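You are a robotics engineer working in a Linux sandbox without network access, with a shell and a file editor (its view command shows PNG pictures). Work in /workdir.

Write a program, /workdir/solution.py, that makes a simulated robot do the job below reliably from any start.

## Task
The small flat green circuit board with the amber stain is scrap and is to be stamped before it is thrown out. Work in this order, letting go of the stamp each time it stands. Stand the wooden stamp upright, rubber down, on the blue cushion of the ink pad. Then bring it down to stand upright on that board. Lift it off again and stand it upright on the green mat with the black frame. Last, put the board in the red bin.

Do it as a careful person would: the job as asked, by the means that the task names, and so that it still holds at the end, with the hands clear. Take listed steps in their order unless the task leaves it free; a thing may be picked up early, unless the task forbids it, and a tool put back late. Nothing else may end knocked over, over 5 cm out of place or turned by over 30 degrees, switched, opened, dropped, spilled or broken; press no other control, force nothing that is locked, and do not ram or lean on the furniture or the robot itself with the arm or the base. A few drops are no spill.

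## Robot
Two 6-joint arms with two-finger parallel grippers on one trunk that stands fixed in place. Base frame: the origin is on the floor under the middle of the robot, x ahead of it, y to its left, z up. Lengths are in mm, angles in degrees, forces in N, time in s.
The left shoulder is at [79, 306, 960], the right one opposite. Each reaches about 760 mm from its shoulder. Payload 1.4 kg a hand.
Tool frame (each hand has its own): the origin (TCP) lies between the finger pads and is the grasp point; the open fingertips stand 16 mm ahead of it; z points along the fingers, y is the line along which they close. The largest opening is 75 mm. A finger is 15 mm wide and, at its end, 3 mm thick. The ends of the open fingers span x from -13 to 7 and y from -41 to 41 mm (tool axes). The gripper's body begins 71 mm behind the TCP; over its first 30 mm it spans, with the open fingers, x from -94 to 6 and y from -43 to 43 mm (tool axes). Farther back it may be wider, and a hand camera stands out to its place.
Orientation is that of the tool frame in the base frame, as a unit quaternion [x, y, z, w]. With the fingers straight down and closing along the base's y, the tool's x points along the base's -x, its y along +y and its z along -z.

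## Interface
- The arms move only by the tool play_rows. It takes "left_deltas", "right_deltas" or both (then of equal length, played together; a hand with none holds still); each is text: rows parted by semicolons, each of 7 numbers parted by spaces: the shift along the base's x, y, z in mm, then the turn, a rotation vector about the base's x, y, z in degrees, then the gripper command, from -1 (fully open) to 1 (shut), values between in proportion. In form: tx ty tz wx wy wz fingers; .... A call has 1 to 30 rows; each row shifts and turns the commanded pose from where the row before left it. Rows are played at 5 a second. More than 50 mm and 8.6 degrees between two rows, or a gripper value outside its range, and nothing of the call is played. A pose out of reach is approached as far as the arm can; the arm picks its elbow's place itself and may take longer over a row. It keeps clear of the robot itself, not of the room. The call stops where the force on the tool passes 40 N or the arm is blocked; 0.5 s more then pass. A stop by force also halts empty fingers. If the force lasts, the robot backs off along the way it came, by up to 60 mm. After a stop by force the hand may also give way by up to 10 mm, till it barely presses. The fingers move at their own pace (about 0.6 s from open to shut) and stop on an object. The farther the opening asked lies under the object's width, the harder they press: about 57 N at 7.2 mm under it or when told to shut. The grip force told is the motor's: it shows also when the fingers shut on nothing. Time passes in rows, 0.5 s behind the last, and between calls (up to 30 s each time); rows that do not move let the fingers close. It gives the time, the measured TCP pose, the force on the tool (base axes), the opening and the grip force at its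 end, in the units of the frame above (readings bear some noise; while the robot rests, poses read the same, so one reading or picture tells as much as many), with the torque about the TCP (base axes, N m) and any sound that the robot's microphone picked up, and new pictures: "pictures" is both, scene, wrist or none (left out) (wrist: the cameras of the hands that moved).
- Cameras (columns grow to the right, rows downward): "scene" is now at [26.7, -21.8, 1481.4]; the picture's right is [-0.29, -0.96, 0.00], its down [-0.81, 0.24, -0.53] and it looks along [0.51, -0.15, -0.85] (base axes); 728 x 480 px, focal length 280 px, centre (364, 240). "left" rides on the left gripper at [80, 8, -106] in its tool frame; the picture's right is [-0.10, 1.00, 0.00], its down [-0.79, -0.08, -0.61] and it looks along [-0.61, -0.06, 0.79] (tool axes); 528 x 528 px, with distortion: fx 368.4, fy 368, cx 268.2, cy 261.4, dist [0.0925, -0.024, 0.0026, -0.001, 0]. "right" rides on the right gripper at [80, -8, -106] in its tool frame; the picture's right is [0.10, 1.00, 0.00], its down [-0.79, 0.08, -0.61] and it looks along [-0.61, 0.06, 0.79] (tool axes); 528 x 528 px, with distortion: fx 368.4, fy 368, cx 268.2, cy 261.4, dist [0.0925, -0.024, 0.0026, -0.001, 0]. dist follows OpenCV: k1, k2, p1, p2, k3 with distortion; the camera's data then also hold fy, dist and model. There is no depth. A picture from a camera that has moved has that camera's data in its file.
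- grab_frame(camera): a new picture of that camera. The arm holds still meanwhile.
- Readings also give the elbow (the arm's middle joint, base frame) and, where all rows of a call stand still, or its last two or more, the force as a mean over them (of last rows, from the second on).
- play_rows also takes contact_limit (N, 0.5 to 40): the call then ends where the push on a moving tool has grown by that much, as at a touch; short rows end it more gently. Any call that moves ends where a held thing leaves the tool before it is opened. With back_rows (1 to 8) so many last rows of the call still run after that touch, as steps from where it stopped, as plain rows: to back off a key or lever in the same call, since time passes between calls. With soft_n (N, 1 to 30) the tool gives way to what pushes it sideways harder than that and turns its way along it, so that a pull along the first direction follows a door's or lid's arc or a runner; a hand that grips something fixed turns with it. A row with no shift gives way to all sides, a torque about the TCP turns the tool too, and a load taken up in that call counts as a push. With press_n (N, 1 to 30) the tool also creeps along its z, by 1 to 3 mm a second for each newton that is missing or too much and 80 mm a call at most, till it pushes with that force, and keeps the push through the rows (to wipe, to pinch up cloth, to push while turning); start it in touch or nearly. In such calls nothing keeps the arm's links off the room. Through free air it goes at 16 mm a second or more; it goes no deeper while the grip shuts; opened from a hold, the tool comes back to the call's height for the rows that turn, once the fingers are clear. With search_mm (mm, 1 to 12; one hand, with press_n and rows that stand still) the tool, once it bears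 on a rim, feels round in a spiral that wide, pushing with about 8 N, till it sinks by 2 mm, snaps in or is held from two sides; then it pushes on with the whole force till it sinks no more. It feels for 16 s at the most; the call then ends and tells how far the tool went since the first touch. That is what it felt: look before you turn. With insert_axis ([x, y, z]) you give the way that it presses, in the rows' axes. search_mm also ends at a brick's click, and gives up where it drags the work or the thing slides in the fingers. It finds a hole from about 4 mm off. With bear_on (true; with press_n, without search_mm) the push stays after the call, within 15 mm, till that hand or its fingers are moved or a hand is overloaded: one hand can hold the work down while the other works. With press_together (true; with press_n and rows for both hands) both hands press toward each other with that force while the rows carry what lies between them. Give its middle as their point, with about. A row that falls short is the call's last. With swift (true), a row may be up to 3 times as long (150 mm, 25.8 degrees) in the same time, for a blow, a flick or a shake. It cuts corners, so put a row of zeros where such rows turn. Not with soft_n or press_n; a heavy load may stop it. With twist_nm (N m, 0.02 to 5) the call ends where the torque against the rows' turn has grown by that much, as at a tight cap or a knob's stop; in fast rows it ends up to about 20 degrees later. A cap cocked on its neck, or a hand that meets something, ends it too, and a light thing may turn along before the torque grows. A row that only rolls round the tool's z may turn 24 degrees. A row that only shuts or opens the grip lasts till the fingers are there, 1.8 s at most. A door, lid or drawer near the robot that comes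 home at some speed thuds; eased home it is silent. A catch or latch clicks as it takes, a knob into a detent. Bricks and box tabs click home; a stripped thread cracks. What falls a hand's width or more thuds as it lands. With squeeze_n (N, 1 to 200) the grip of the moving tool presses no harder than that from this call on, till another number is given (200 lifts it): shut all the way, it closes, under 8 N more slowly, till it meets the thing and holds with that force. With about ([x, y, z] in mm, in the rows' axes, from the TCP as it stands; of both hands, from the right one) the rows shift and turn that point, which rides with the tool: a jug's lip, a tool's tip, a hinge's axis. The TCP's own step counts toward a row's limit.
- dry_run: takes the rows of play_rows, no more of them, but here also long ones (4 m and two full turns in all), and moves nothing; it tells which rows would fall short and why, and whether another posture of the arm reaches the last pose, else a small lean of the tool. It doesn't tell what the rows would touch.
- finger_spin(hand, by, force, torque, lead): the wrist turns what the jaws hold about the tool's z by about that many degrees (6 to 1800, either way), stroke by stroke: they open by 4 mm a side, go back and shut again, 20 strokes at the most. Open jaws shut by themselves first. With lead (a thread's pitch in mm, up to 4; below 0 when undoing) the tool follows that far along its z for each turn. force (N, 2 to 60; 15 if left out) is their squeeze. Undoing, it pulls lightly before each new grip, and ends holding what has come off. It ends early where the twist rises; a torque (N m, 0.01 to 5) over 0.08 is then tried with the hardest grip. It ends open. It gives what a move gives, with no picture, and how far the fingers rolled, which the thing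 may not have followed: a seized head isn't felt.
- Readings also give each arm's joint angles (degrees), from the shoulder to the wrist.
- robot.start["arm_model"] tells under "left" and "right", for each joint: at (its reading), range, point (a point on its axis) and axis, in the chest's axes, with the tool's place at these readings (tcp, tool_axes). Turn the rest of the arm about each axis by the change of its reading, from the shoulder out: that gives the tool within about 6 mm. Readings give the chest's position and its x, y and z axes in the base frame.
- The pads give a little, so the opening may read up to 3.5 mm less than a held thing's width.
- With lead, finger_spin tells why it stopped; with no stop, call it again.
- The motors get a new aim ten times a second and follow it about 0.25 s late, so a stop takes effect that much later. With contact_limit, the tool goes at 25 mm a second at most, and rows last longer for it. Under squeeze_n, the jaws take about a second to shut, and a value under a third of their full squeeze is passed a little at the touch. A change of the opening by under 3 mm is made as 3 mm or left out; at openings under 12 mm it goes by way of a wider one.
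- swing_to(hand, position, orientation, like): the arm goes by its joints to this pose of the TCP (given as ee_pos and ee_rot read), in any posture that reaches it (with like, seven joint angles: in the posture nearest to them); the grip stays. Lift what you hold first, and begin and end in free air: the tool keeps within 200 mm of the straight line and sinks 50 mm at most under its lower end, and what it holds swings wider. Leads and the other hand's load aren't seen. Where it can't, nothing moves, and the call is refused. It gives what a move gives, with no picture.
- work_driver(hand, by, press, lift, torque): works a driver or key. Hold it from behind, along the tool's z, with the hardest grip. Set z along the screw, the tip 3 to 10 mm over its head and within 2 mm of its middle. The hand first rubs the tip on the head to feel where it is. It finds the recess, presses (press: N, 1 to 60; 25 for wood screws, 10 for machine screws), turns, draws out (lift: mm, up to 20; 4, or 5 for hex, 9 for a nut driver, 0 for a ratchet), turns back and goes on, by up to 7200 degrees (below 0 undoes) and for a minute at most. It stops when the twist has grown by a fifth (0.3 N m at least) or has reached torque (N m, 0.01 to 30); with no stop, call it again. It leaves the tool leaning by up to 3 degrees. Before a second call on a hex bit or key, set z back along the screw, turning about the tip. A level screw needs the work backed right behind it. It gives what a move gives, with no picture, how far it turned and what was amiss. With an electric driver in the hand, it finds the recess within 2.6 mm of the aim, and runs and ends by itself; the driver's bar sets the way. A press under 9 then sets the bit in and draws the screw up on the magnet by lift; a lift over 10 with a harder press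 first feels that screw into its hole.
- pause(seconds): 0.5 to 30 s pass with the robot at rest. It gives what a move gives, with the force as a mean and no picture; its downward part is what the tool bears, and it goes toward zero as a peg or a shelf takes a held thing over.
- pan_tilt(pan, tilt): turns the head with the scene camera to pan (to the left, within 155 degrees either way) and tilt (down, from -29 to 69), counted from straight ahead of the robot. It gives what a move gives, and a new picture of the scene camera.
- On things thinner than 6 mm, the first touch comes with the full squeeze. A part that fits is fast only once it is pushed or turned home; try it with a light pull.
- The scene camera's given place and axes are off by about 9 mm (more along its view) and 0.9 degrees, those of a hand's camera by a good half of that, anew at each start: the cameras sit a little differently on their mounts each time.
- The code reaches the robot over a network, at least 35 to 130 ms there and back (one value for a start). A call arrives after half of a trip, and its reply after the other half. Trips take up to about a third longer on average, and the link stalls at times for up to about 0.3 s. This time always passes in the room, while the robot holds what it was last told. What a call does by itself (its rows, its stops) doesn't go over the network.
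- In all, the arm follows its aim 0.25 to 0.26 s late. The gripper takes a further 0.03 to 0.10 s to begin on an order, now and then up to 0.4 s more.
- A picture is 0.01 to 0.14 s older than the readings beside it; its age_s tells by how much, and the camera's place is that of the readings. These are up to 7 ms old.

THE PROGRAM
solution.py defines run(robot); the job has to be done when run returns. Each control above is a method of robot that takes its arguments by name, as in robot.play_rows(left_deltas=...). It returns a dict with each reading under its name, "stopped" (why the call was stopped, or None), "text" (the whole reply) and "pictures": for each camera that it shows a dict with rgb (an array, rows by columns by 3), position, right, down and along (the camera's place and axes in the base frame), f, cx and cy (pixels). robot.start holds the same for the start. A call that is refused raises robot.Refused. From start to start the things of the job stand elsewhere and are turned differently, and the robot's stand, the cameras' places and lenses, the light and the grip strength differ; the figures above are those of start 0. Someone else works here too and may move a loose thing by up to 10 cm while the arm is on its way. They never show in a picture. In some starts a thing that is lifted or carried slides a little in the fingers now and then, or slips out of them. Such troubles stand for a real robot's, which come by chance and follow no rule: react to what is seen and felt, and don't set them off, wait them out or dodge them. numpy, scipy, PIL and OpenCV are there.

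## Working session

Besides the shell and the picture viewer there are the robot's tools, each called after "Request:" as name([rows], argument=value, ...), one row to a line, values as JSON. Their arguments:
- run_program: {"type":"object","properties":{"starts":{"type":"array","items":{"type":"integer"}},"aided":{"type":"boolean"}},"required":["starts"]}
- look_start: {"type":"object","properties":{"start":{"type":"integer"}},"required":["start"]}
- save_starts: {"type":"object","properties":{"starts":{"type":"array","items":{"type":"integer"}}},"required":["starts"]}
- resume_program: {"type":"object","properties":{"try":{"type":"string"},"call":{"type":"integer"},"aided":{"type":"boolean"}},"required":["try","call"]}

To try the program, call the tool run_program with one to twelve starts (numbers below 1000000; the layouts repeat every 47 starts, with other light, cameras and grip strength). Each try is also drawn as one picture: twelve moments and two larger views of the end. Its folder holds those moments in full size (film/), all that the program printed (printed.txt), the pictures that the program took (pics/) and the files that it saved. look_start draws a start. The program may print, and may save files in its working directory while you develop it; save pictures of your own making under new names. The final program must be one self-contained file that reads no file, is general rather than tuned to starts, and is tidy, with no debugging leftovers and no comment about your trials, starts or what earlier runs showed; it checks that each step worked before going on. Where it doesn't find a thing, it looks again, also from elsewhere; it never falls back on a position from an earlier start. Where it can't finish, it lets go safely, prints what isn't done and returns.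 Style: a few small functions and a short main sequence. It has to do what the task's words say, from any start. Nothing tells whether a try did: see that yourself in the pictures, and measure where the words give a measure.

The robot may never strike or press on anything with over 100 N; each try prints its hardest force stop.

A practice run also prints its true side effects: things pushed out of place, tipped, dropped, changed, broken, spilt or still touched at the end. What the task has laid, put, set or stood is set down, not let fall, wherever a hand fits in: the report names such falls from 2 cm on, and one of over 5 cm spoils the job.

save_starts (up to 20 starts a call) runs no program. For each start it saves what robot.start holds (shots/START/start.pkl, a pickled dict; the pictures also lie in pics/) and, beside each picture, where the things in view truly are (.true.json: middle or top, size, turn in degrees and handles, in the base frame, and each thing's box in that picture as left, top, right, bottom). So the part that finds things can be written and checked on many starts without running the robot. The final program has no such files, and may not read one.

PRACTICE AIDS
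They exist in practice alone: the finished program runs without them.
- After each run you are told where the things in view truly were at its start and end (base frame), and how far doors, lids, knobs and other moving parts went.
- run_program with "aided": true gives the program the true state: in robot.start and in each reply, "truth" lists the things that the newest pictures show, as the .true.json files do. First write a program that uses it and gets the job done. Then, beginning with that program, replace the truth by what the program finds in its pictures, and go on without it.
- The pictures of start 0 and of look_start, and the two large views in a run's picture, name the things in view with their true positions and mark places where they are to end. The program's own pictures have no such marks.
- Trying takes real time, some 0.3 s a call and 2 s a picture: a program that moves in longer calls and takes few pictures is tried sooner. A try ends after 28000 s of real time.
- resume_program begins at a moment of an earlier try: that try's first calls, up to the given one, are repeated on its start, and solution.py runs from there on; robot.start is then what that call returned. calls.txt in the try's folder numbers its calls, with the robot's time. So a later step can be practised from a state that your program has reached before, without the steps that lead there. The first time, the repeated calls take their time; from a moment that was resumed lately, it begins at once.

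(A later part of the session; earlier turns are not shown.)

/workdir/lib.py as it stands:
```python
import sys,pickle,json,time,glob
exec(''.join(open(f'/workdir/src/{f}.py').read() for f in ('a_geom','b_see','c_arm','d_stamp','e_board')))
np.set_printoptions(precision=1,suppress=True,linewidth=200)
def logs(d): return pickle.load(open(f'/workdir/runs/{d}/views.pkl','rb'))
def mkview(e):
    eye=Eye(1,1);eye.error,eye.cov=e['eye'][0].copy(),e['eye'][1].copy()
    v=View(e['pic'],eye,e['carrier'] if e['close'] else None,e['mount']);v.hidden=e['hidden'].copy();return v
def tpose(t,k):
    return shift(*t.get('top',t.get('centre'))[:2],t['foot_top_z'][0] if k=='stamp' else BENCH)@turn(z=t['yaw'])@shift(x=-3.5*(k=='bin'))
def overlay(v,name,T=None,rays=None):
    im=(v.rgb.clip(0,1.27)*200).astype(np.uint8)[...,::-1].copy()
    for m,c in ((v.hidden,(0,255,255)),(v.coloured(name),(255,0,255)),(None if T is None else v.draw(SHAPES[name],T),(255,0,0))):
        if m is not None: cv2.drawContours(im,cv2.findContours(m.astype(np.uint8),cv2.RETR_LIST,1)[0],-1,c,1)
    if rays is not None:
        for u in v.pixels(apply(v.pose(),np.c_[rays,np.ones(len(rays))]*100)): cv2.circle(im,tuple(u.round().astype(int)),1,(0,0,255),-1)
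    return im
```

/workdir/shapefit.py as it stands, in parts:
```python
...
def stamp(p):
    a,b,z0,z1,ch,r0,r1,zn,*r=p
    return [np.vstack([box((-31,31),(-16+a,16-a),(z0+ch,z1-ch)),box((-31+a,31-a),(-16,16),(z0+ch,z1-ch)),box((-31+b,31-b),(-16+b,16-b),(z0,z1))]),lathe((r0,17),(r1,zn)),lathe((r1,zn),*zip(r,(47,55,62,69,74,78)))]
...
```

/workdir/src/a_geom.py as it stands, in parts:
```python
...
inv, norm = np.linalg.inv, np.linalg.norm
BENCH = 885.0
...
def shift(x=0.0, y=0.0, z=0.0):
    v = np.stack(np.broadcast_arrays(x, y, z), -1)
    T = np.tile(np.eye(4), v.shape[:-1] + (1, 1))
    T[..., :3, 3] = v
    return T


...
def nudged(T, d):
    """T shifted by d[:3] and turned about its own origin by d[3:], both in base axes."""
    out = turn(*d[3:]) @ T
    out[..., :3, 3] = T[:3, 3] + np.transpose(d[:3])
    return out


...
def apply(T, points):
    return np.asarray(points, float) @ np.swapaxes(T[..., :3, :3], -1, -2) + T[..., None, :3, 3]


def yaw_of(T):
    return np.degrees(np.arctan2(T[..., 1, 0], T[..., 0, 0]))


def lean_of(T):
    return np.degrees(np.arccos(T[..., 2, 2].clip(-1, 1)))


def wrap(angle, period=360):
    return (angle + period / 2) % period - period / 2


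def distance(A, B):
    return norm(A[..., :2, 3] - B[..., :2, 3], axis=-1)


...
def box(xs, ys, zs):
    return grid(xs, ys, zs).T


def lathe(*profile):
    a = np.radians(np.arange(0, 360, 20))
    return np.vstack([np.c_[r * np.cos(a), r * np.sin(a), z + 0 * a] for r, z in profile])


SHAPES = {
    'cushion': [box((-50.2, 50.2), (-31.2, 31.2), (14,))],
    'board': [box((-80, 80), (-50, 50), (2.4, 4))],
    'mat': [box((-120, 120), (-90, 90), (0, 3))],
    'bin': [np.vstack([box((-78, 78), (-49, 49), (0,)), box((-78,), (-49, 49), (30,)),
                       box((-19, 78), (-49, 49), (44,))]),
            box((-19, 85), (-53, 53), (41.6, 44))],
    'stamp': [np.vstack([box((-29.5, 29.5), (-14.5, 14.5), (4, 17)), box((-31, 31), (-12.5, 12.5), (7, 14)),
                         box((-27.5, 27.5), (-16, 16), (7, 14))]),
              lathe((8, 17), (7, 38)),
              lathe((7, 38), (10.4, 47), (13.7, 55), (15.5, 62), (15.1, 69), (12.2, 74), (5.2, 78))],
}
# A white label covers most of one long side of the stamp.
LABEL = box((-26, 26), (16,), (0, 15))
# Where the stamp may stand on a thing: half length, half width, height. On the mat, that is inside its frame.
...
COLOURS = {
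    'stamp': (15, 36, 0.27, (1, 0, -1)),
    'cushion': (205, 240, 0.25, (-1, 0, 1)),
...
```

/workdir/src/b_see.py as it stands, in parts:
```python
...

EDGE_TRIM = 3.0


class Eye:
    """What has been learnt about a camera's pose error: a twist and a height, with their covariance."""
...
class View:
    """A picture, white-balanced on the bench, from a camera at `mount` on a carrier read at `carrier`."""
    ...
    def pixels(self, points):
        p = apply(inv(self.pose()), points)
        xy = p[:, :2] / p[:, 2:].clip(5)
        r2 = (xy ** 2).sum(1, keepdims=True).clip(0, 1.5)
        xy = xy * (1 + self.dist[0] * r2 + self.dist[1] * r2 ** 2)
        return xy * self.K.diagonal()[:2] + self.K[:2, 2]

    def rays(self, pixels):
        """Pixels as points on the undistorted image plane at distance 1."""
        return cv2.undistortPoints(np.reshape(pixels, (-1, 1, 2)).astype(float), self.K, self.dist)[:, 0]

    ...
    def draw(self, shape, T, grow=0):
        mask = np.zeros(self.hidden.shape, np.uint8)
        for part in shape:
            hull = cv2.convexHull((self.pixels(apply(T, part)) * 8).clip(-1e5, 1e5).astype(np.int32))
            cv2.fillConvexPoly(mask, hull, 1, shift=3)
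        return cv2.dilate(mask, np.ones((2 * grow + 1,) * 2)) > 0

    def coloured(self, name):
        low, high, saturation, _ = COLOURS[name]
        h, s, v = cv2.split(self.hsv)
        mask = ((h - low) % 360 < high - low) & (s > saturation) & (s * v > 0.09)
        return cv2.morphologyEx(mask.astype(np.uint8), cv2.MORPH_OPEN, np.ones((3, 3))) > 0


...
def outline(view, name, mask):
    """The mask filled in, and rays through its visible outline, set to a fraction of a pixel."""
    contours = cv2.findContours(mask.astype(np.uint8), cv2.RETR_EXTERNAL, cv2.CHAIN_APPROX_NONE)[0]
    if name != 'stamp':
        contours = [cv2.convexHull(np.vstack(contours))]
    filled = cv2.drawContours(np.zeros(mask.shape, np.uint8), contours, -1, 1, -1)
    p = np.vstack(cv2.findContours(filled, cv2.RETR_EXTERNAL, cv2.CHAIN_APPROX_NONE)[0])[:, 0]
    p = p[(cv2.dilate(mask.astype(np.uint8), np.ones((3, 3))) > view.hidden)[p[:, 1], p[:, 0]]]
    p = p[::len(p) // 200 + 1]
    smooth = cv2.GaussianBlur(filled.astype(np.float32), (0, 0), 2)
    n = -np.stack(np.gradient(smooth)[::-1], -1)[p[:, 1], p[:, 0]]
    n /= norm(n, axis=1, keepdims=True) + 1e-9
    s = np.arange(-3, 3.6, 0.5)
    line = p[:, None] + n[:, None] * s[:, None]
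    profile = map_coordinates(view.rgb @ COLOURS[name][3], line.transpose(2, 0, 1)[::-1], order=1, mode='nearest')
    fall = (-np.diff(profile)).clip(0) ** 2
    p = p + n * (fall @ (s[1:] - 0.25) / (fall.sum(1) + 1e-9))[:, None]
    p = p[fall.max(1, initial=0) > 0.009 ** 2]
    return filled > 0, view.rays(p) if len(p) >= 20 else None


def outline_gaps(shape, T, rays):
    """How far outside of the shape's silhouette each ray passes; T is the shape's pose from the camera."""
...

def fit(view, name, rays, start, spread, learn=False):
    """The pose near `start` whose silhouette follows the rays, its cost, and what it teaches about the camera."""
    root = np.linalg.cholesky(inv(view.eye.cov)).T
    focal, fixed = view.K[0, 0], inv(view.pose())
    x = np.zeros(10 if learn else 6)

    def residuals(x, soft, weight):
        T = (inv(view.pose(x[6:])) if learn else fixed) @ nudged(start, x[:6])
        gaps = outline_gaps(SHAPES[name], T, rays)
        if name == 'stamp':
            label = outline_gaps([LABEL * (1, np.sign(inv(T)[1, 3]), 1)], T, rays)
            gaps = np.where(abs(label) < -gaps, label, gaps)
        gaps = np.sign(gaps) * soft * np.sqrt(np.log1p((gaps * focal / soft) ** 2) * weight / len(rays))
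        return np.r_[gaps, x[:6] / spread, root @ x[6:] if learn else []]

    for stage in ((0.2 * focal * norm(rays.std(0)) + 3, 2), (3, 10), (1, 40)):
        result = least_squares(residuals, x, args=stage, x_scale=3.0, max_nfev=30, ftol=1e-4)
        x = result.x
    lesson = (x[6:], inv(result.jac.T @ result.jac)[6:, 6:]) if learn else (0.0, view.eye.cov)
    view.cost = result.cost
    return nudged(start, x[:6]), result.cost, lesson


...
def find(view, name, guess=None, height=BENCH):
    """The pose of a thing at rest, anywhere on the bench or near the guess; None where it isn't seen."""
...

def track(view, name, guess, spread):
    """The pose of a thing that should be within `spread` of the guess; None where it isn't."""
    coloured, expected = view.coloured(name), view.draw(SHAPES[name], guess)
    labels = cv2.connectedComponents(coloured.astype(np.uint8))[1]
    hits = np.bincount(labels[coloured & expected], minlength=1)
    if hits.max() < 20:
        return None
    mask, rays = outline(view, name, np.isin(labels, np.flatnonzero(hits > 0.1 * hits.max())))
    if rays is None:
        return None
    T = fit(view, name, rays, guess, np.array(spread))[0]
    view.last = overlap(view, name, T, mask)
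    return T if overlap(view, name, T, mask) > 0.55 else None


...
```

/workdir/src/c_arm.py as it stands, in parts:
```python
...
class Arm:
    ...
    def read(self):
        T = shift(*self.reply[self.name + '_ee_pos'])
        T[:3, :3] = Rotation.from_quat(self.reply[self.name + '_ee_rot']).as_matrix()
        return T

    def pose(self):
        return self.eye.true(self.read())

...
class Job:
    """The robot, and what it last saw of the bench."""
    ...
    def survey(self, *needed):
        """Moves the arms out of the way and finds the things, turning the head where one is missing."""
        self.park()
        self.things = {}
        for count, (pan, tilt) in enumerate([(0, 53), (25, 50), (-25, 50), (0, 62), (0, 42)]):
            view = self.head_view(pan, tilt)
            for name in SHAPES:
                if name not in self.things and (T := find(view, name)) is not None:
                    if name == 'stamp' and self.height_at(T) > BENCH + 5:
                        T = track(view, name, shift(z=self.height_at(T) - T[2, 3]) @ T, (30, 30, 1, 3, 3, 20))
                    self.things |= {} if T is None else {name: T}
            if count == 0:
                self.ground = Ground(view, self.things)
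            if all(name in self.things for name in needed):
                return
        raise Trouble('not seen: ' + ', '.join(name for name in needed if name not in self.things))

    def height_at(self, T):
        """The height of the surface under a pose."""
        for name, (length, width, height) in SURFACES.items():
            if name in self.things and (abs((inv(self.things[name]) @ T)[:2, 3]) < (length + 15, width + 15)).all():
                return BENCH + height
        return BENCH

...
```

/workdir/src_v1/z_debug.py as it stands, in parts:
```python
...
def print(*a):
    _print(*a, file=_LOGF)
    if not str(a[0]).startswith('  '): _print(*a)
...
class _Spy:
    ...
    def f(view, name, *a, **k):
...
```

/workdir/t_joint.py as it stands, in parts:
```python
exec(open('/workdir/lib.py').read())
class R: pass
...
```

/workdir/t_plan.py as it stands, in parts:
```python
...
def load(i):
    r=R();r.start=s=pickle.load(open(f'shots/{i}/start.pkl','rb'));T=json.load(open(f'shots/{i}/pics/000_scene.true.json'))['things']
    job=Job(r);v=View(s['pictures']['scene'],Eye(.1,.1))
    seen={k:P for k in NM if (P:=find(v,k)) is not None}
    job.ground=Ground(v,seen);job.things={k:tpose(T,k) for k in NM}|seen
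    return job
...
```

View /workdir/v/a.png

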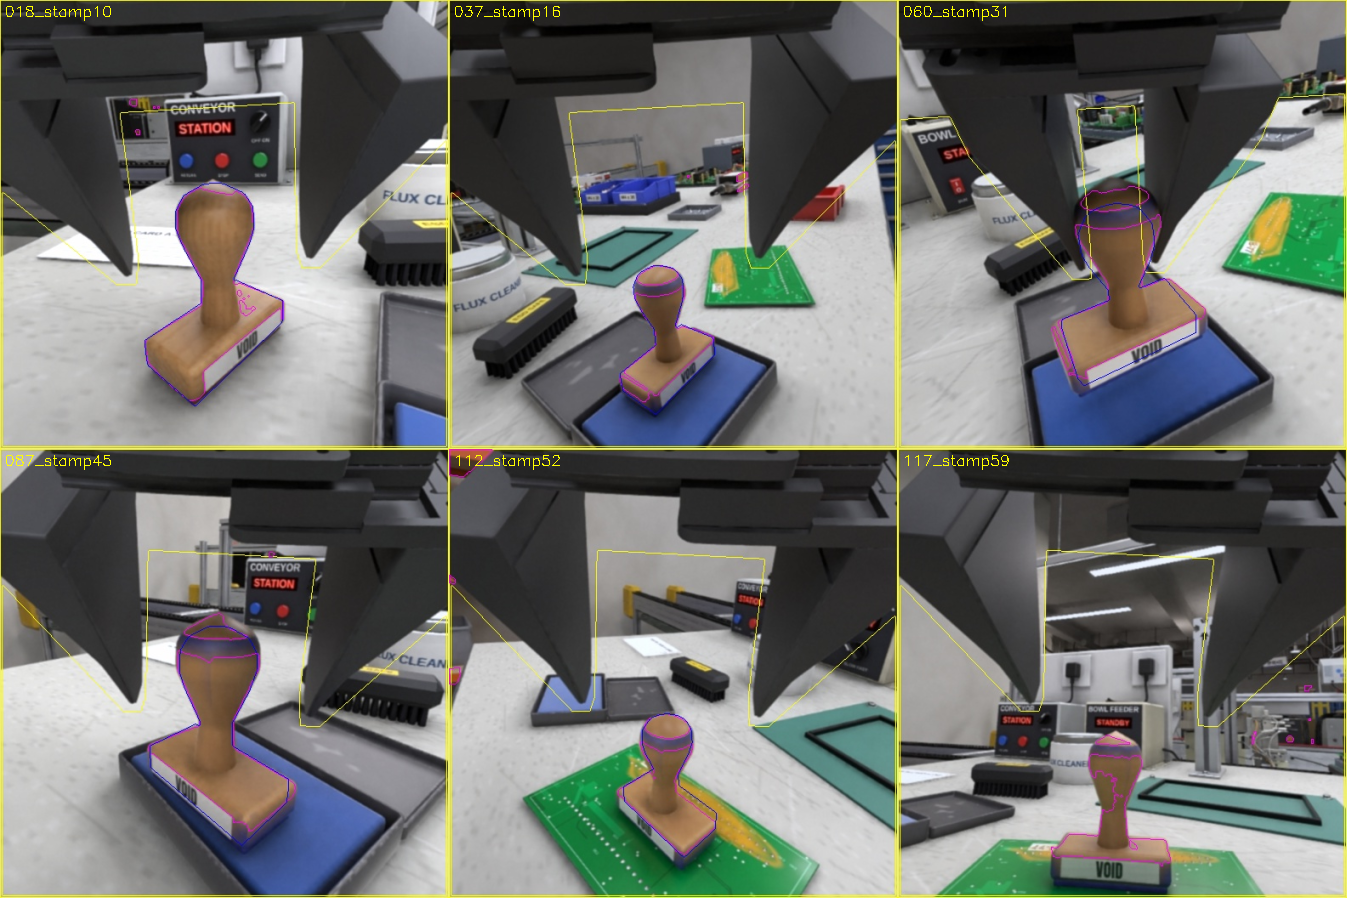

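```bash
cd /workdir && cat > t_crop.py <<'E'
exec(open('/workdir/lib.py').read())
ims=[]
for a in sys.argv[1:]:
    d,n=a.split(':')
    e=[e for e in logs(d) if e['n']==int(n) and e['name']=='stamp'][0]
    v=mkview(e);T=e['T'] if e['T'] is not None else e['args'][0]
    c=v.pixels(apply(T,[[0,0,35]]))[0].astype(int);r=int(50*v.K[0,0]/norm(v.pose()[:3,3]-T[:3,3]))+12
    im=np.pad((v.rgb.clip(0,1.15)*220).astype(np.uint8),((200,200),(200,200),(0,0)))[c[1]+200-r:c[1]+200+r,c[0]+200-r:c[0]+200+r,::-1]
    if e['close']: im=im[::-1,::-1]
    im=cv2.resize(im,(400,400),interpolation=cv2.INTER_CUBIC);cv2.putText(im,a,(4,16),0,0.5,(0,255,255),1);ims.append(im)
while len(ims)%3: ims.append(ims[0]*0)
cv2.imwrite('v/a.png',np.vstack([np.hstack(ims[k:k+3]) for k in range(0,len(ims),3)]))
E
grep -h "track stamp hand" runs/014_start{3,10,17}/log.txt | awk '{printf "%s:%s ",$1,$6}'; python t_crop.py 014_start0:18 014_start0:87 014_start0:112 014_start0:117 014_start0:115 014_start0:73
```

```text
13:0.84 15:0.82 18:0.79 23:0.80 26:0.77 28:0.77 31:0.76 41:0.71 51:0.73 53:0.71 57:0.68 62:0.67 67:0.73 69:0.74 72:0.75 83:0.69 87:0.53 94:0.54 100:0.53 107:0.55 113:0.55 13:0.94 15:0.94 18:0.95 21:0.95 23:0.91 26:0.92 34:0.78 40:0.61 42:0.63 45:0.63 48:0.64 50:0.65 54:0.64 62:0.68 72:0.57 74:0.59 79:0.63 82:0.58 89:0.55 95:0.57 97:0.59 100:0.62 102:0.64 107:0.65 109:0.51 118:0.56 120:0.59 123:0.65 127:0.56 134:0.57 136:0.59 141:0.65 144:0.60 13:0.94 15:0.95 18:0.94 22:0.94 29:0.90 31:0.87 34:0.86 42:0.68 52:0.67 54:0.77 57:0.77 62:0.79 68:0.83 70:0.82 73:0.82 83:0.85 87:0.61 89:0.62 92:0.65 95:0.64 98:0.73 100:0.75 103:0.59 105:0.71 107:0.70 116:0.35 122:0.35 128:0.35 134:0.35 
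```

View /workdir/v/a.png

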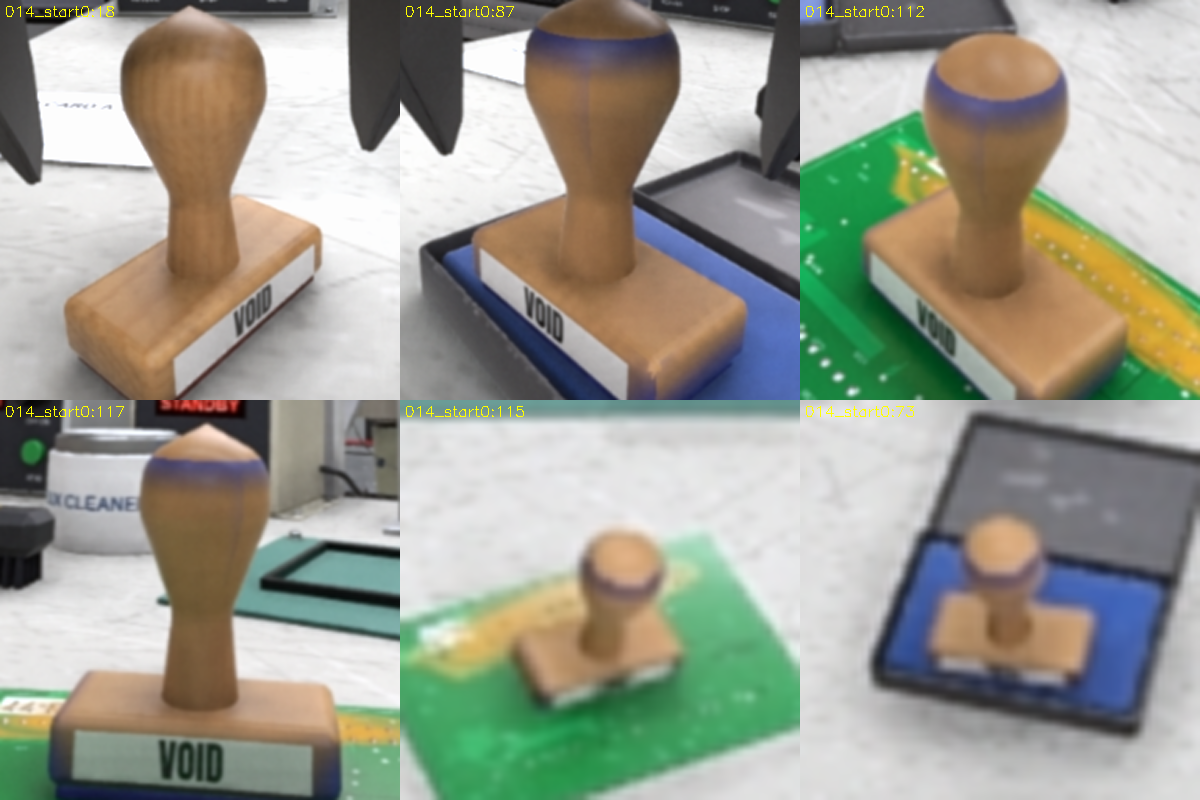

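```bash
cd /workdir && cat > t_mkset.py <<'E'
exec(open('/workdir/lib.py').read())
import os
S=pickle.load(open('stampset.pkl','rb')) if os.path.exists('stampset.pkl') else {}
for d in sys.argv[1:]:
  inked=False;tr={}
  for e in logs(d):
    tr.update({k:t for k,t in e['truth'].items() if t})
    if e['name']!='stamp': continue
    t=tr['stamp']
    if t['foot_top_z'][0]==899: inked=True
    rec=dict(e=e,inked=inked,t=t,cam=None,tr=dict(tr))
    if e['close']:
        best=1e9
        for k in ('cushion','board'):
            v=mkview(e);v.eye.cov=np.diag([3,3,3,10])**2.
            G=e['T'] if e['T'] is not None else e['args'][0]
            v.hidden|=v.draw(SHAPES['stamp']+[box((-31,31),(-16,16),(0,))],G,8)
            P=tpose(tr[k],k)
            px=v.pixels(apply(P,SHAPES[k][0]))
            if (apply(inv(v.pose())@P,SHAPES[k][0])[:,2]<20).any() or ((px>0)&(px<528)).all(1).mean()<0.7 or distance(P,G)>120: continue
            T=find(v,k,P)
            if T is not None and v.cost<min(best,14): best=v.cost;rec['cam']=P@inv(T)@v.pose()
    S[d,e['n'],e['kind']]=rec
pickle.dump(S,open('stampset.pkl','wb'))
print(len(S),sum(r['cam'] is not None for r in S.values()),sum(r['cam'] is not None and r['inked'] for r in S.values()))
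E
rm -f stampset.pkl; python t_mkset.py 014_start0 014_start3 014_start10 014_start17 012_start0 012_start9 012_start45
cat > t_stamp.py <<'E'
exec(open('/workdir/lib.py').read())
S=pickle.load(open('stampset.pkl','rb'));E={0:[],1:[]};bad=[]
for key,r in S.items():
    e,t=r['e'],r['t']
    if not e['close']: continue
    v=mkview(e);v.last=v.cost=0
    T=track(v,'stamp',*e['args'])
    if T is None: bad.append(key);print(key,'none %.2f'%v.last);continue
    if r['cam'] is None: continue
    c=apply(r['cam']@inv(v.pose())@T,[[0,0,39]])[0];d=c-t['centre'];ray=c-r['cam'][:3,3];ray/=norm(ray)
    row=np.r_[d@ray,norm(d-ray*(d@ray)),wrap(yaw_of(r['cam']@inv(v.pose())@T)-t['yaw'],180),lean_of(r['cam']@inv(v.pose())@T)-t['tilt'],v.last*100,v.cost]
    E[r['inked']].append(row)
    if len(sys.argv)>1 or abs(row[0])>7 or row[1]>4: print(key,r['inked'],row)
for k,a in E.items(): print('inked',k,len(a),'mean',np.mean(a,0),'sd',np.std(a,0))
E
python t_stamp.py | tail -4
```

```text
161 63 51
('014_start17', 134, 'track') none 0.35
('012_start0', 38, 'find') True [ 7.4  0.5 -0.3  1.4 71.8 37.7]
inked 0 12 mean [ 1.9  2.3  0.6 -1.3 85.9 11.5] sd [1.7 1.  0.9 2.4 7.5 3.6]
inked 1 46 mean [ 7.8  2.8  3.   3.4 69.2 34.5] sd [8.4 1.9 3.6 5.2 7.7 8.5]
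```

```bash
cd /workdir && python - <<'E'
def sub(f, a, b):
    s=open(f).read(); assert s.count(a)==1, (f,a); open(f,'w').write(s.replace(a,b))
A,B,C,D,Eb,F=[f'src/{n}.py' for n in ('a_geom','b_see','c_arm','d_stamp','e_board','f_run')]
sub(A,'''    'stamp': [np.vstack([box((-29.5, 29.5), (-14.5, 14.5), (4, 17)), box((-31, 31), (-12.5, 12.5), (7, 14)),
                         box((-27.5, 27.5), (-16, 16), (7, 14))]),
              lathe((8, 17), (7, 38)),
              lathe((7, 38), (10.4, 47), (13.7, 55), (15.5, 62), (15.1, 69), (12.2, 74), (5.2, 78))],
}
# A white label covers most of one long side of the stamp.
''','''    'stamp': [rounded(30.5, 15.5, 11.5, 17.5),
              lathe((8.5, 17), (7, 38)),
              lathe((7, 38), (10.4, 47), (13.7, 55), (15.3, 63), (13, 71), (0, 78))],
}
# The stamp's wood reaches further down only till it is inked, and a white label covers most of one long side.
BLOCK = rounded(31, 16, 4, 17.5)
''')
sub(A,'''def lathe(''','''def rounded(length, width, low, high, r=2):
    return np.vstack([box((-x, x), (-y, y), (low + dz, high - dz))
                      for x, y, dz in ((length - r, width - r, 0), (length, width - r, r), (length - r, width, r))])


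def lathe(''')
sub(B,'''    contours = cv2.findContours(mask.astype(np.uint8), cv2.RETR_EXTERNAL, cv2.CHAIN_APPROX_NONE)[0]
    if name''','''    disc = cv2.getStructuringElement(cv2.MORPH_ELLIPSE, (2 * int(mask.sum() ** 0.5 / 7) + 1,) * 2)
    closed = cv2.morphologyEx(mask.astype(np.uint8), cv2.MORPH_CLOSE, disc) if name == 'stamp' else mask
    contours = cv2.findContours(closed.astype(np.uint8), cv2.RETR_EXTERNAL, cv2.CHAIN_APPROX_NONE)[0]
    if name''')
sub(B,'''            label = outline_gaps([LABEL * (1, np.sign(inv(T)[1, 3]), 1)], T, rays)
            gaps = np.where(abs(label) < -gaps, label, gaps)
''','''            for other in (np.minimum(gaps, outline_gaps([BLOCK], T, rays)),
                          outline_gaps([LABEL * (1, np.sign(inv(T)[1, 3]), 1)], T, rays)):
                gaps = np.where(abs(other) < abs(gaps), other, gaps)
''')
sub(B,'hits > 0.1 * hits.max()','hits > 0.03 * hits.max()')
E
python t_stamp.py | tail -24
```

```text
('014_start0', 50, 'track') True [10.   2.  -1.9  4.3 90.3 20.9]
('014_start0', 55, 'track') True [10.   1.5 -2.1  3.5 93.7 13. ]
('014_start0', 57, 'track') True [ 9.5  3.7 -2.6 -1.7 92.2 13.2]
('014_start0', 60, 'track') True [10.8  2.6 -2.7 -2.5 92.  13.4]
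('014_start0', 71, 'track') True [ 3.1  5.2  0.3  4.2 83.3 22.6]
('014_start0', 81, 'track') True [ 8.   2.9 -1.5  4.3 91.2 19.6]
('014_start0', 87, 'track') True [14.5  2.5  2.9  4.  82.5 29.8]
('014_start0', 92, 'track') True [15.1  2.6  3.4  4.5 82.9 30. ]
('014_start0', 98, 'track') True [17.3  7.8  8.4  3.8 89.1 34.1]
('014_start3', 57, 'track') True [12.2  2.9  3.6  4.8 78.9 33.8]
('014_start3', 62, 'track') True [11.8  2.8  3.5  5.3 78.3 34.3]
('014_start10', 97, 'track') True [-0.1  4.2 10.3  9.2 78.7 20.1]
('014_start17', 70, 'track') True [ 16.7  11.4   2.2 -12.5  85.4  28.8]
('014_start17', 73, 'track') True [ 15.2  10.5   2.2 -14.8  85.   29. ]
('014_start17', 83, 'track') True [ 8.7  0.5  1.   1.1 88.4 18. ]
('014_start17', 103, 'track') none 0.41
('014_start17', 116, 'track') none 0.16
('014_start17', 122, 'track') none 0.24
('014_start17', 128, 'track') none 0.23
('014_start17', 134, 'track') none 0.23
('012_start45', 14, 'find') False [-13.    2.9   4.    6.4  88.8  18.6]
inked 0 12 mean [ 0.3  2.3  1.3  0.2 85.7 11.3] sd [4.3 0.9 1.2 4.2 3.  3.3]
inked 1 47 mean [ 3.5  2.8  1.9  2.8 85.  19.1] sd [6.2 2.2 3.2 4.3 5.4 7. ]
```

```bash
cd /workdir && cat > t_crop.py <<'E'
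exec(open('/workdir/lib.py').read())
S=pickle.load(open('stampset.pkl','rb'));ims=[];_o=outline
def outline(*a):
    global RAYS
    m,RAYS=_o(*a);return m,RAYS
for a in sys.argv[1:]:
    d,n=a.split(':');r=[r for k,r in S.items() if k[:2]==(d,int(n))][0];e=r['e']
    v=mkview(e);RAYS=None;T=(track if e['kind']=='track' else find)(v,'stamp',*e['args']);G=T if T is not None else e['args'][0] if e['args'] else tpose(r['t'],'stamp')
    c=v.pixels(apply(G,[[0,0,35]]))[0].astype(int);R=int(55*v.K[0,0]/norm(v.pose()[:3,3]-G[:3,3]))+12;s=400/(2*R)
    im=np.pad((v.rgb.clip(0,1.15)*220).astype(np.uint8),((300,300),(300,300),(0,0)))[c[1]+300-R:c[1]+300+R,c[0]+300-R:c[0]+300+R,::-1]
    im=cv2.resize(im,(400,400),interpolation=cv2.INTER_CUBIC);P=lambda p:((p-c+R+.5)*s).astype(np.int32)
    for part in SHAPES['stamp']: cv2.polylines(im,[cv2.convexHull(P(v.pixels(apply(G,part))))],1,(255,255,0),1)
    if RAYS is not None:
        for u in P(v.pixels(apply(v.pose(),np.c_[RAYS,np.ones(len(RAYS))]*100))): cv2.circle(im,tuple(map(int,u)),1,(0,0,255),-1)
    if e['close']: im=im[::-1,::-1].copy()
    cv2.putText(im,a+(' none' if T is None else ''),(4,16),0,0.5,(0,255,255),1);ims.append(im)
while len(ims)%3: ims.append(ims[0]*0)
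cv2.imwrite('v/a.png',np.vstack([np.hstack(ims[k:k+3]) for k in range(0,len(ims),3)]))
E
python t_crop.py 014_start0:60 014_start0:87 014_start0:98 014_start17:70 014_start17:103 014_start17:122
```

```text
(no output)
```

View /workdir/v/a.png

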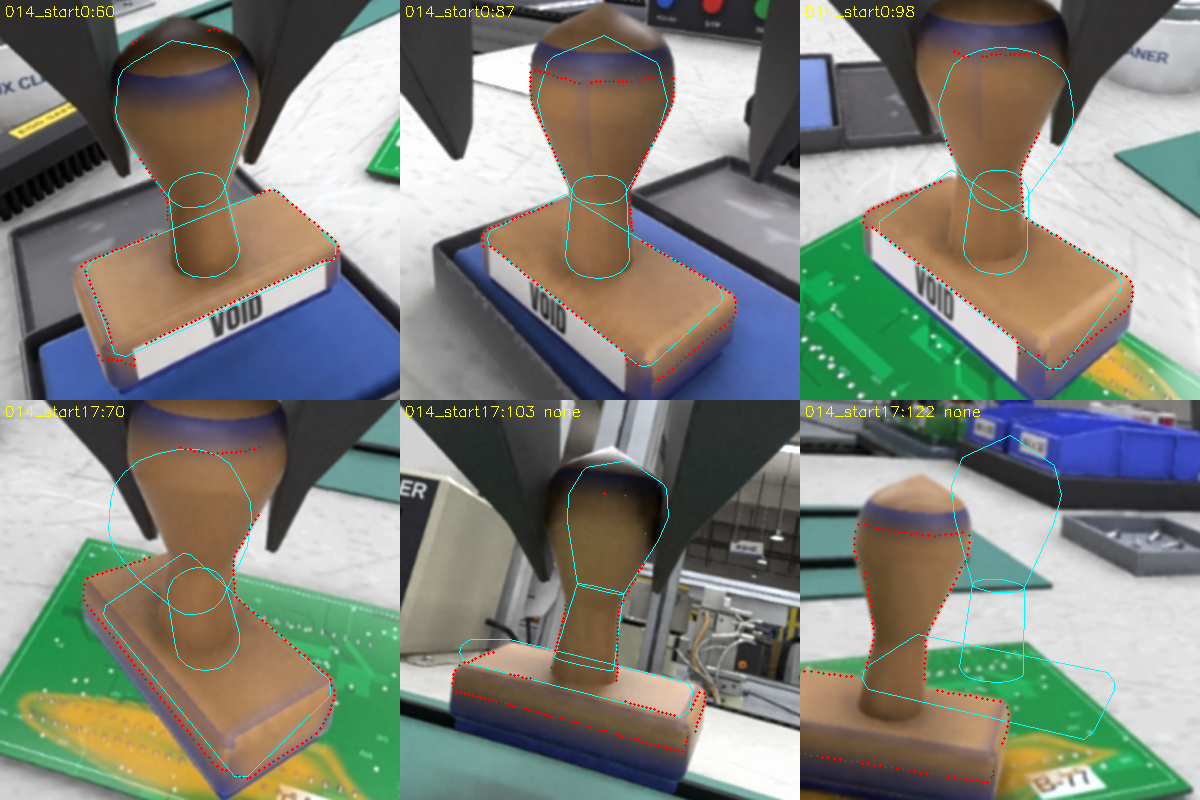

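```bash
cd /workdir && cat > t_hue.py <<'E'
exec(open('/workdir/lib.py').read())
S=pickle.load(open('stampset.pkl','rb'))
acc={}
for key,r in S.items():
    e=r['e']
    if not key[0].startswith('014'): continue
    v=mkview(e)
    if e['close'] and r['cam'] is None: continue
    if e['close']: v.eye=Eye(1,1);v.carrier=r['cam'];v.mount=np.eye(4)
    T=tpose(r['t'],'stamp') if e['close'] else e['T']
    if T is None: continue
    h,s,val=cv2.split(v.hsv);m=(h>10)&(h<60)&(s>0.22)&(s*val>0.09)
    st=v.draw(SHAPES['stamp']+[BLOCK],T,0);big=v.draw(SHAPES['stamp']+[BLOCK],T,8 if e['close'] else 3)
    bd=cv2.erode(v.draw(SHAPES['board'],tpose(r['tr']['board'],'board')).astype(np.uint8),np.ones((3,3)))>0
    a=acc.setdefault((key[0],e['close']),[[],[]])
    if e['close'] or distance(T,tpose(r['tr']['board'],'board'))>100: a[0].append(v.hsv[m&st])
    a[1].append(v.hsv[m&bd&~big])
for k,a in acc.items():
    print(k,*[f"| {n} h {np.percentile(np.vstack(x)[:,0],(2,10,50,90,98))} s {np.percentile(np.vstack(x)[:,1]*100,(5,50,95))}" for n,x in zip(('wood','stain'),a)])
E
python t_hue.py
```

```text
('014_start0', False) | wood h [15.5 23.8 28.7 30.  30.7] s [25.3 40.1 51.3] | stain h [40.4 41.  43.3 56.9 59.3] s [30.1 44.5 53.4]
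('014_start0', True) | wood h [17.7 25.6 28.2 29.7 30.7] s [32.1 46.1 55.8] | stain h [39.9 41.2 43.9 55.4 59.1] s [44.1 67.7 75.2]
('014_start3', False) | wood h [16.8 24.  28.6 30.1 30.7] s [25.9 40.6 51.4] | stain h [41.9 42.8 47.2 55.7 58.6] s [24.2 32.8 44.5]
('014_start3', True) | wood h [20.5 25.  28.  29.9 33.4] s [27.5 46.4 54.6] | stain h [38.9 40.1 44.6 55.5 58.9] s [35.6 56.6 67.3]
('014_start10', False) | wood h [17.8 25.2 29.2 30.5 31.1] s [27.1 42.5 53.1] | stain h [40.2 41.1 44.3 54.  58.9] s [27.8 49.7 67.9]
('014_start10', True) | wood h [17.1 23.5 28.3 33.2 38.9] s [28.4 46.3 57.3] | stain h [36.1 38.4 42.8 53.6 58.6] s [31.9 64.2 75.8]
('014_start17', False) | wood h [13.4 21.9 28.5 30.3 30.9] s [26.3 41.  51.1] | stain h [41.8 42.6 45.1 55.9 58.8] s [41.  56.4 62.8]
('014_start17', True) | wood h [15.  22.3 28.3 30.6 34.6] s [28.8 46.4 54.7] | stain h [33.2 36.  41.2 53.4 58.5] s [27.7 63.6 77.5]
```

```bash
cd /workdir && python - <<'E'
def sub(f, a, b):
    s=open(f).read(); assert s.count(a)==1, (f,a); open(f,'w').write(s.replace(a,b))
A,B,C,D,Eb,F=[f'src/{n}.py' for n in ('a_geom','b_see','c_arm','d_stamp','e_board','f_run')]
sub(A,"'stamp': (15, 36, 0.27,","'stamp': (12, 34, 0.22,")
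sub(B,'''    p = p[fall.max(1, initial=0) > 0.009 ** 2]
    return filled > 0, view.rays(p) if len(p) >= 20 else None
''','''    sharpness = fall.max(1, initial=0) ** 0.5
    p = p[sharpness > max(0.009, SH * (name == 'stamp') * np.percentile(np.r_[sharpness, 0], 75))]
    return filled > 0, view.rays(p) if len(p) >= 20 else None
''')
sub(B,'EDGE_TRIM = 3.0','EDGE_TRIM = 3.0\nSH = 0.5')
sub(B,'''def fit(view, name, rays, start, spread, learn=False):
    """The pose near `start` whose''','''def fit(view, name, rays, start, spread, learn=False, first=(0, 0, 0)):
    """The pose near `start` whose''')
sub(B,'''    x = np.zeros(10 if learn else 6)
''','''    x = np.r_[first, np.zeros(7 if learn else 3)]
''')
sub(B,'''    T = fit(view, name, rays, guess, np.array(spread))[0]
''','''    T, view.cost, _ = min((fit(view, name, rays, guess, np.array(spread), first=first)
                for first in ((0, 0, 0), offset(view, name, guess, mask))), key=lambda f: f[1])
''')
sub(B,'''def track(''','''def offset(view, name, T, mask):
    """The shift that gives the thing's silhouette about the middle and the size of the mask."""
    model = view.draw(SHAPES[name], T) & ~view.hidden
    depth = apply(inv(view.pose()) @ T, np.vstack(SHAPES[name]))[:, 2].mean()
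    old, new = (np.r_[view.rays(np.argwhere(m).mean(0)[::-1])[0], 1] * depth for m in (model, mask & ~view.hidden))
    return view.pose()[:3, :3] @ (new * np.clip(model.sum() / mask.sum(), 0.6, 1.6) ** 0.5 - old)


def track(''')
sub(B,"np.bincount(labels[coloured & expected], minlength=1)\n    if hits.max() < 20:","np.bincount(labels[coloured & expected], minlength=1)\n    if hits.max() < 20 or (expected & ~view.hidden).sum() < 20:")
sub(B,'''view.coloured(name), view.draw(SHAPES[name], guess)
''','''view.coloured(name) & ~view.hidden, view.draw(SHAPES[name], guess, int(view.K[0, 0] / 25))
''')
E
grep -n "coloured, expected" src/b_see.py; python t_stamp.py | tail -24
```

```text
203:    coloured, expected = view.coloured(name) & ~view.hidden, view.draw(SHAPES[name], guess, int(view.K[0, 0] / 25))
('014_start0', 57, 'track') True [ 3.3  5.3 -1.   1.9 91.5  6.6]
('014_start0', 60, 'track') True [ 4.   4.2 -1.   0.5 91.9  6. ]
('014_start0', 92, 'track') True [ 7.9  2.4  2.2  3.4 89.9 14.2]
('014_start10', 40, 'track') True [-8.7  0.7  1.2  1.2 89.   4.7]
('014_start10', 42, 'track') True [-7.3  0.8  2.2  1.8 89.9  6. ]
('014_start10', 72, 'track') True [-9.8  2.4  2.8  3.7 79.2  4.6]
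('014_start10', 89, 'track') True [-9.4  2.2  2.5  3.2 75.6  5.1]
('014_start10', 95, 'track') True [-9.3  2.4  2.2  3.7 76.2  4.7]
('014_start10', 118, 'track') True [-8.8  2.3  3.   3.3 76.2  4.7]
('014_start10', 134, 'track') True [-8.1  2.1  2.7  3.  76.1  4.1]
('014_start17', 83, 'track') True [13.2  0.2  0.   1.8 88.  14.8]
('014_start17', 105, 'track') none 0.53
inked 0 12 mean [ 1.2  2.1  1.  -0.6 86.  10.1] sd [2.5 1.  1.1 3.1 2.6 3.2]
inked 1 51 mean [-0.8  2.2  1.9  2.5 86.8  9.1] sd [5.5 1.  3.  1.8 5.3 4.2]
```

```bash
cd /workdir && python t_crop.py 014_start10:40 014_start10:89 014_start17:83 014_start17:105 014_start0:92 014_start17:122
```

```text
(no output)
```

View /workdir/v/a.png

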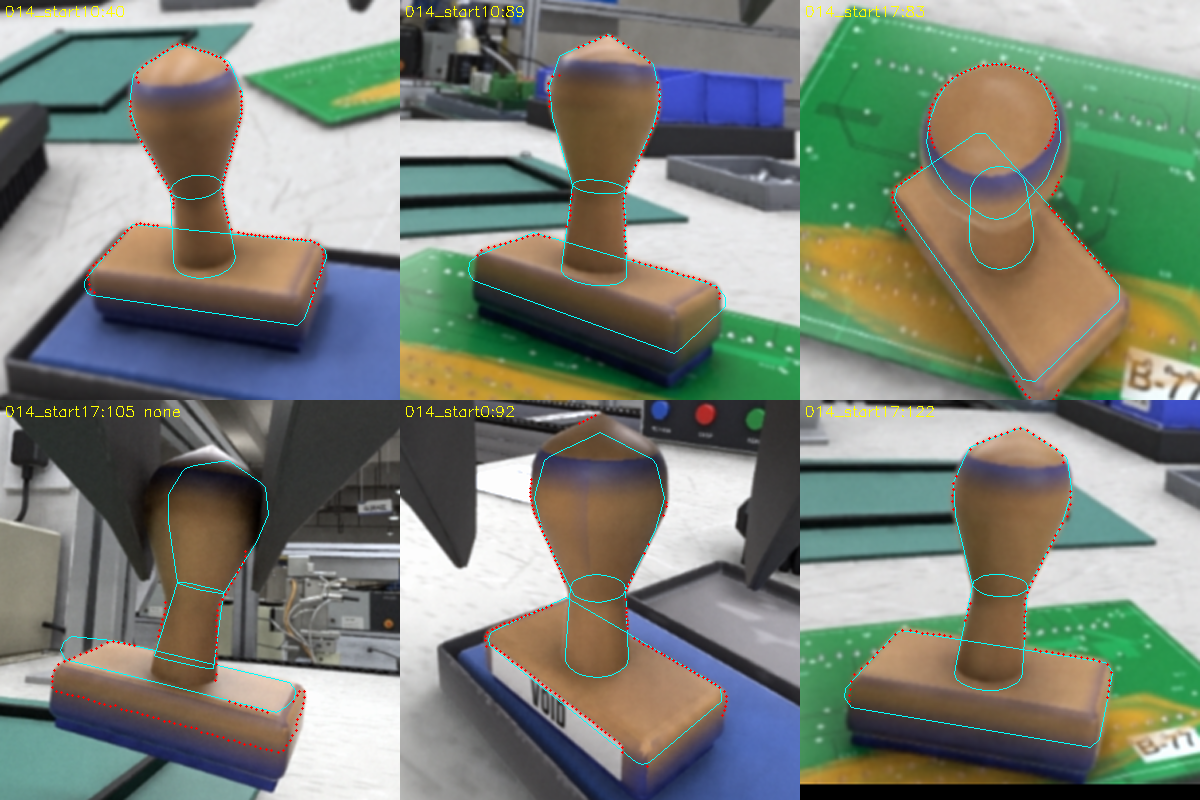

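```bash
cd /workdir && cat > t_shape.py <<'E'
exec(open('/workdir/lib.py').read())
S=pickle.load(open('stampset.pkl','rb'));D=[];_o=outline
def outline(*a):
    global RAYS
    m,RAYS=_o(*a);return m,RAYS
for key,r in S.items():
    e,t=r['e'],r['t']
    if r['cam'] is None or t['tilt'] or t['foot_top_z'][0]>900: continue
    v=mkview(e);T=track(v,'stamp',*e['args'])
    if T is None or v.cost>13: continue
    D.append((inv(v.pose())@T,inv(r['cam'])@tpose(t,'stamp'),RAYS,key))
D=D[::2];print(len(D))
def shp(p): return [rounded(p[0],p[1],p[2],p[3],p[4]),lathe((p[5],17),(p[6],p[7])),lathe((p[6],p[7]),(p[8],48),(p[9],56),(p[10],63),(p[11],p[12]),(0,p[13]))]
p0=np.array([30.5,15.5,11.5,17.5,2,8.5,7,38,10.8,14,15.3,13,71,78.])
def res(x):
    p=x[:14];out=[(p-p0)/3];sh=shp(p)
    for i,(T,G,rays,key) in enumerate(D):
        T=nudged(T,x[14+6*i:20+6*i]);g=outline_gaps(sh,T,rays)
        for o in (np.minimum(g,outline_gaps([BLOCK],T,rays)),outline_gaps([LABEL*(1,np.sign(inv(T)[1,3]),1)],T,rays)): g=np.where(abs(o)<abs(g),o,g)
        out+=[np.sign(g)*np.sqrt(np.log1p((g*368)**2)*60/len(g)),(T[:3,3]-G[:3,3])/4,(T[:3,2]-G[:3,2])*57/1.5]
    return np.concatenate(out)
r=least_squares(res,np.r_[p0,np.zeros(6*len(D))],max_nfev=25);print(r.x[:14],r.cost,0.5*(res(np.r_[p0,np.zeros(6*len(D))])**2).sum())
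for i,(T,G,rays,key) in enumerate(D): print(key[:2],nudged(T,r.x[14+6*i:20+6*i])[:3,3]-G[:3,3],end=' ')
E
python t_shape.py; sed -n 28,40p runs/014_start0/calls.txt | cut -c1-260
```

```text
19
[31.3 15.   9.8 17.3  2.5  8.8  7.  36.1 10.8 15.1 16.1 12.2 72.5 79. ] 84.2073664166155 248.49836488457635
('014_start0', 37) [ 1.  -0.1  4.4] ('014_start0', 45) [1.  1.2 3.3] ('014_start0', 52) [1.6 1.4 3.7] ('014_start0', 81) [-1.3  0.2  4.1] ('014_start0', 112) [-1.3 -1.1  3.8] ('014_start3', 83) [-1.5 -2.   4.5] ('014_start10', 40) [-0.1  0.1 -0.8] ('014_start10', 45) [-0.5  0.3  0.2] ('014_start10', 74) [ 0.6 -1.2 -1.4] ('014_start10', 95) [ 0.7 -0.9 -2.2] ('014_start10', 118) [ 0.9 -1.  -1.5] ('014_start10', 134) [ 0.8 -1.1 -1.3] ('014_start17', 42) [0.1 1.5 0.9] ('014_start17', 87) [-0.4 -1.9  0.3] ('014_start17', 92) [ 0.1 -2.1  0.9] ('014_start17', 116) [-0.6 -2.4  0.7] ('014_start17', 128) [-0.5 -2.4  0.6] ('012_start0', 38) [0.3 0.  3. ] ('012_start45', 21) [0.  0.1 2.2] 28 50.7 s play_rows
29 51.9 s play_rows
30 53.0 s play_rows
31 54.3 s play_rows
32 55.5 s play_rows
33 56.7 s play_rows
34 58.1 s play_rows
35 60.3 s play_rows
36 62.1 s play_rows
37 62.1 s grab_frame
38 64.4 s play_rows
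39 66.4 s play_rows
40 72.8 s play_rows
```

```bash
cd /workdir && python - <<'E'
def sub(f, a, b):
    s=open(f).read(); assert s.count(a)==1, (f,a); open(f,'w').write(s.replace(a,b))
A,B,C,D,Eb,F=[f'src/{n}.py' for n in ('a_geom','b_see','c_arm','d_stamp','e_board','f_run')]
sub(A,'''[rounded(30.5, 15.5, 11.5, 17.5),
              lathe((8.5, 17), (7, 38)),
              lathe((7, 38), (10.4, 47), (13.7, 55), (15.3, 63), (13, 71), (0, 78))],''','''[rounded(31.2, 15.2, 10, 17.3),
              lathe((8.8, 17), (7, 36)),
              lathe((7, 36), (10.8, 48), (15, 56), (16, 63), (12.3, 72.4), (0, 78.8))],''')
sub(A,'BLOCK = rounded(31, 16, 4, 17.5)','BLOCK = rounded(31.2, 15.6, 4, 17.3)')
sub(A,'low, high, r=2)','low, high, r=2.5)')
E
python t_stamp.py | tail -12
cat > t_head.py <<'E'
exec(open('/workdir/lib.py').read())
for d in sys.argv[1:]:
  seen=set();tr={}
  for e in logs(d):
    tr.update({k:t for k,t in e['truth'].items() if t})
    if e['close'] or e['kind']!='find' or e['name']!='stamp': continue
    key=tuple(tr['stamp']['centre'])
    if key in seen: continue
    seen.add(key);v=View(e['pic'],Eye(.1,.1));j=Job.__new__(Job);j.things={};j.find_all(v);out=[]
    for k in SHAPES:
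        T=j.things.get(k);t=tr[k]
        out.append(f'{k} none' if T is None else f"{k} {(apply(T,[[3.5*(k=='bin'),0,39*(k=='stamp')]])[0,:2]-t.get('top',t.get('centre'))[:2]).round().astype(int)} {wrap(yaw_of(T)-t['yaw'],180):.0f}"+(f" z {T[2,3]-t['foot_top_z'][0]:.0f} lean {lean_of(T):.0f}" if k=='stamp' else ''))
    print(d,e['n'],*out)
E
python - <<'E'
def sub(f, a, b):
    s=open(f).read(); assert s.count(a)==1, (f,a); open(f,'w').write(s.replace(a,b))
C='/workdir/src/c_arm.py'
sub(C,'''            for name in SHAPES:
                if name not in self.things and (T := find(view, name)) is not None:
                    if name == 'stamp' and self.height_at(T) > BENCH + 5:
                        T = track(view, name, shift(z=self.height_at(T) - T[2, 3]) @ T, (30, 30, 1, 3, 3, 20))
                    self.things |= {} if T is None else {name: T}
''','''            self.find_all(view)
''')
sub(C,'''    def height_at(self''','''    def find_all(self, view):
        """Adds the things that are still missing. The stamp may stand on one of them and hide a part of it."""
        stamp, border = find(view, 'stamp'), view.hidden.copy()
        if stamp is not None:
            view.hidden |= view.draw([*SHAPES['stamp'], BLOCK], stamp, 2)
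        found = {name: find(view, name) for name in SHAPES if name != 'stamp' and name not in self.things}
        self.things |= {name: T for name, T in found.items() if T is not None}
        view.hidden = border
        if stamp is not None and 'stamp' not in self.things:
            seen = track(view, 'stamp', shift(z=self.height_at(stamp) - BENCH) @ stamp, (30, 30, 2, 3, 3, 20))
            self.things['stamp'] = stamp if seen is None else seen

    def height_at(self''')
E
python t_head.py 014_start0 014_start3 014_start10 014_start17
```

```text
('014_start0', 57, 'track') True [ 2.9  5.2 -0.7  0.9 90.8  4.2]
('014_start0', 81, 'track') True [ 8.3  2.7 -0.7  2.5 93.8  6.4]
('014_start0', 83, 'track') True [ 8.   2.9 -1.   3.2 93.7  5.6]
inked 0 12 mean [ 0.7  1.8  0.6 -0.9 87.2  7.1] sd [1.6 1.1 0.8 1.5 2.8 2.9]
inked 1 51 mean [ 2.1  1.7  0.4  0.9 88.4  4.8] sd [2.2 0.9 0.9 0.7 5.  2.9]
014_start0 5 cushion [10  1] -0 board [13  1] -0 mat [17  1] 0 bin [14  0] 1 stamp [14  2] 1 z -2 lean 2
014_start0 41 cushion [10  1] -0 board [13  1] -0 mat [17  1] 0 bin [14  0] 1 stamp [11  1] 1 z -0 lean 1
014_start0 73 cushion [10  2] 1 board [13  1] -0 mat [17  1] 0 bin [14  0] 1 stamp [12  1] 1 z -1 lean 1
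014_start0 115 cushion [11  1] -0 board [14  1] -0 mat [17  1] 0 bin [14  0] 1 stamp [14  1] -1 z -2 lean 3
014_start3 5 cushion [15 10] 0 board [18 12] -1 mat [19 14] 1 bin [17 14] -0 stamp [19 15] 0 z -3 lean 2
014_start3 43 cushion [15 10] 0 board [18 12] -1 mat [19 14] 1 bin [17 15] -0 stamp [16  9] -4 z -1 lean 3
014_start3 85 cushion [16 10] 0 board [18 12] -1 mat [19 14] 0 bin [17 15] -0 stamp [22 10] -6 z -4 lean 6
014_start10 5 cushion [ 6 11] 0 board [7 9] 0 mat [ 9 10] 0 bin [8 5] 0 stamp [ 5 14] -1 z -1 lean 1
014_start10 36 cushion [ 6 11] 0 board [7 9] 0 mat [ 9 10] 0 bin [8 5] 0 stamp [ 6 11] 0 z 1 lean 1
014_start10 64 cushion [ 6 11] 0 board [7 9] 0 mat [ 9 10] 0 bin [8 5] 0 stamp [9 9] -0 z -2 lean 0
014_start10 116 cushion [ 6 11] -0 board [7 9] 0 mat [ 9 10] 0 bin [8 5] 0 stamp [9 9] 1 z -2 lean 1
014_start17 5 cushion [-6 -1] 0 board [-6  0] -1 mat [-7  0] 0 bin [-7  0] -1 stamp [-5 -2] 1 z -2 lean 1
014_start17 44 cushion [-6 -1] 1 board [-6  0] -1 mat [-7  0] -0 bin [-7  0] -1 stamp [-5  0] -1 z -0 lean 0
014_start17 85 cushion [-6 -1] 0 board [-6  0] -1 mat [-7  0] -0 bin [-7  0] -1 stamp [-7 -1] -1 z -2 lean 2
014_start17 114 cushion [-6 -1] 0 board [-6  0] -1 mat [-7  0] -0 bin [-7  0] -1 stamp [-7  0] 1 z -2 lean 1
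```

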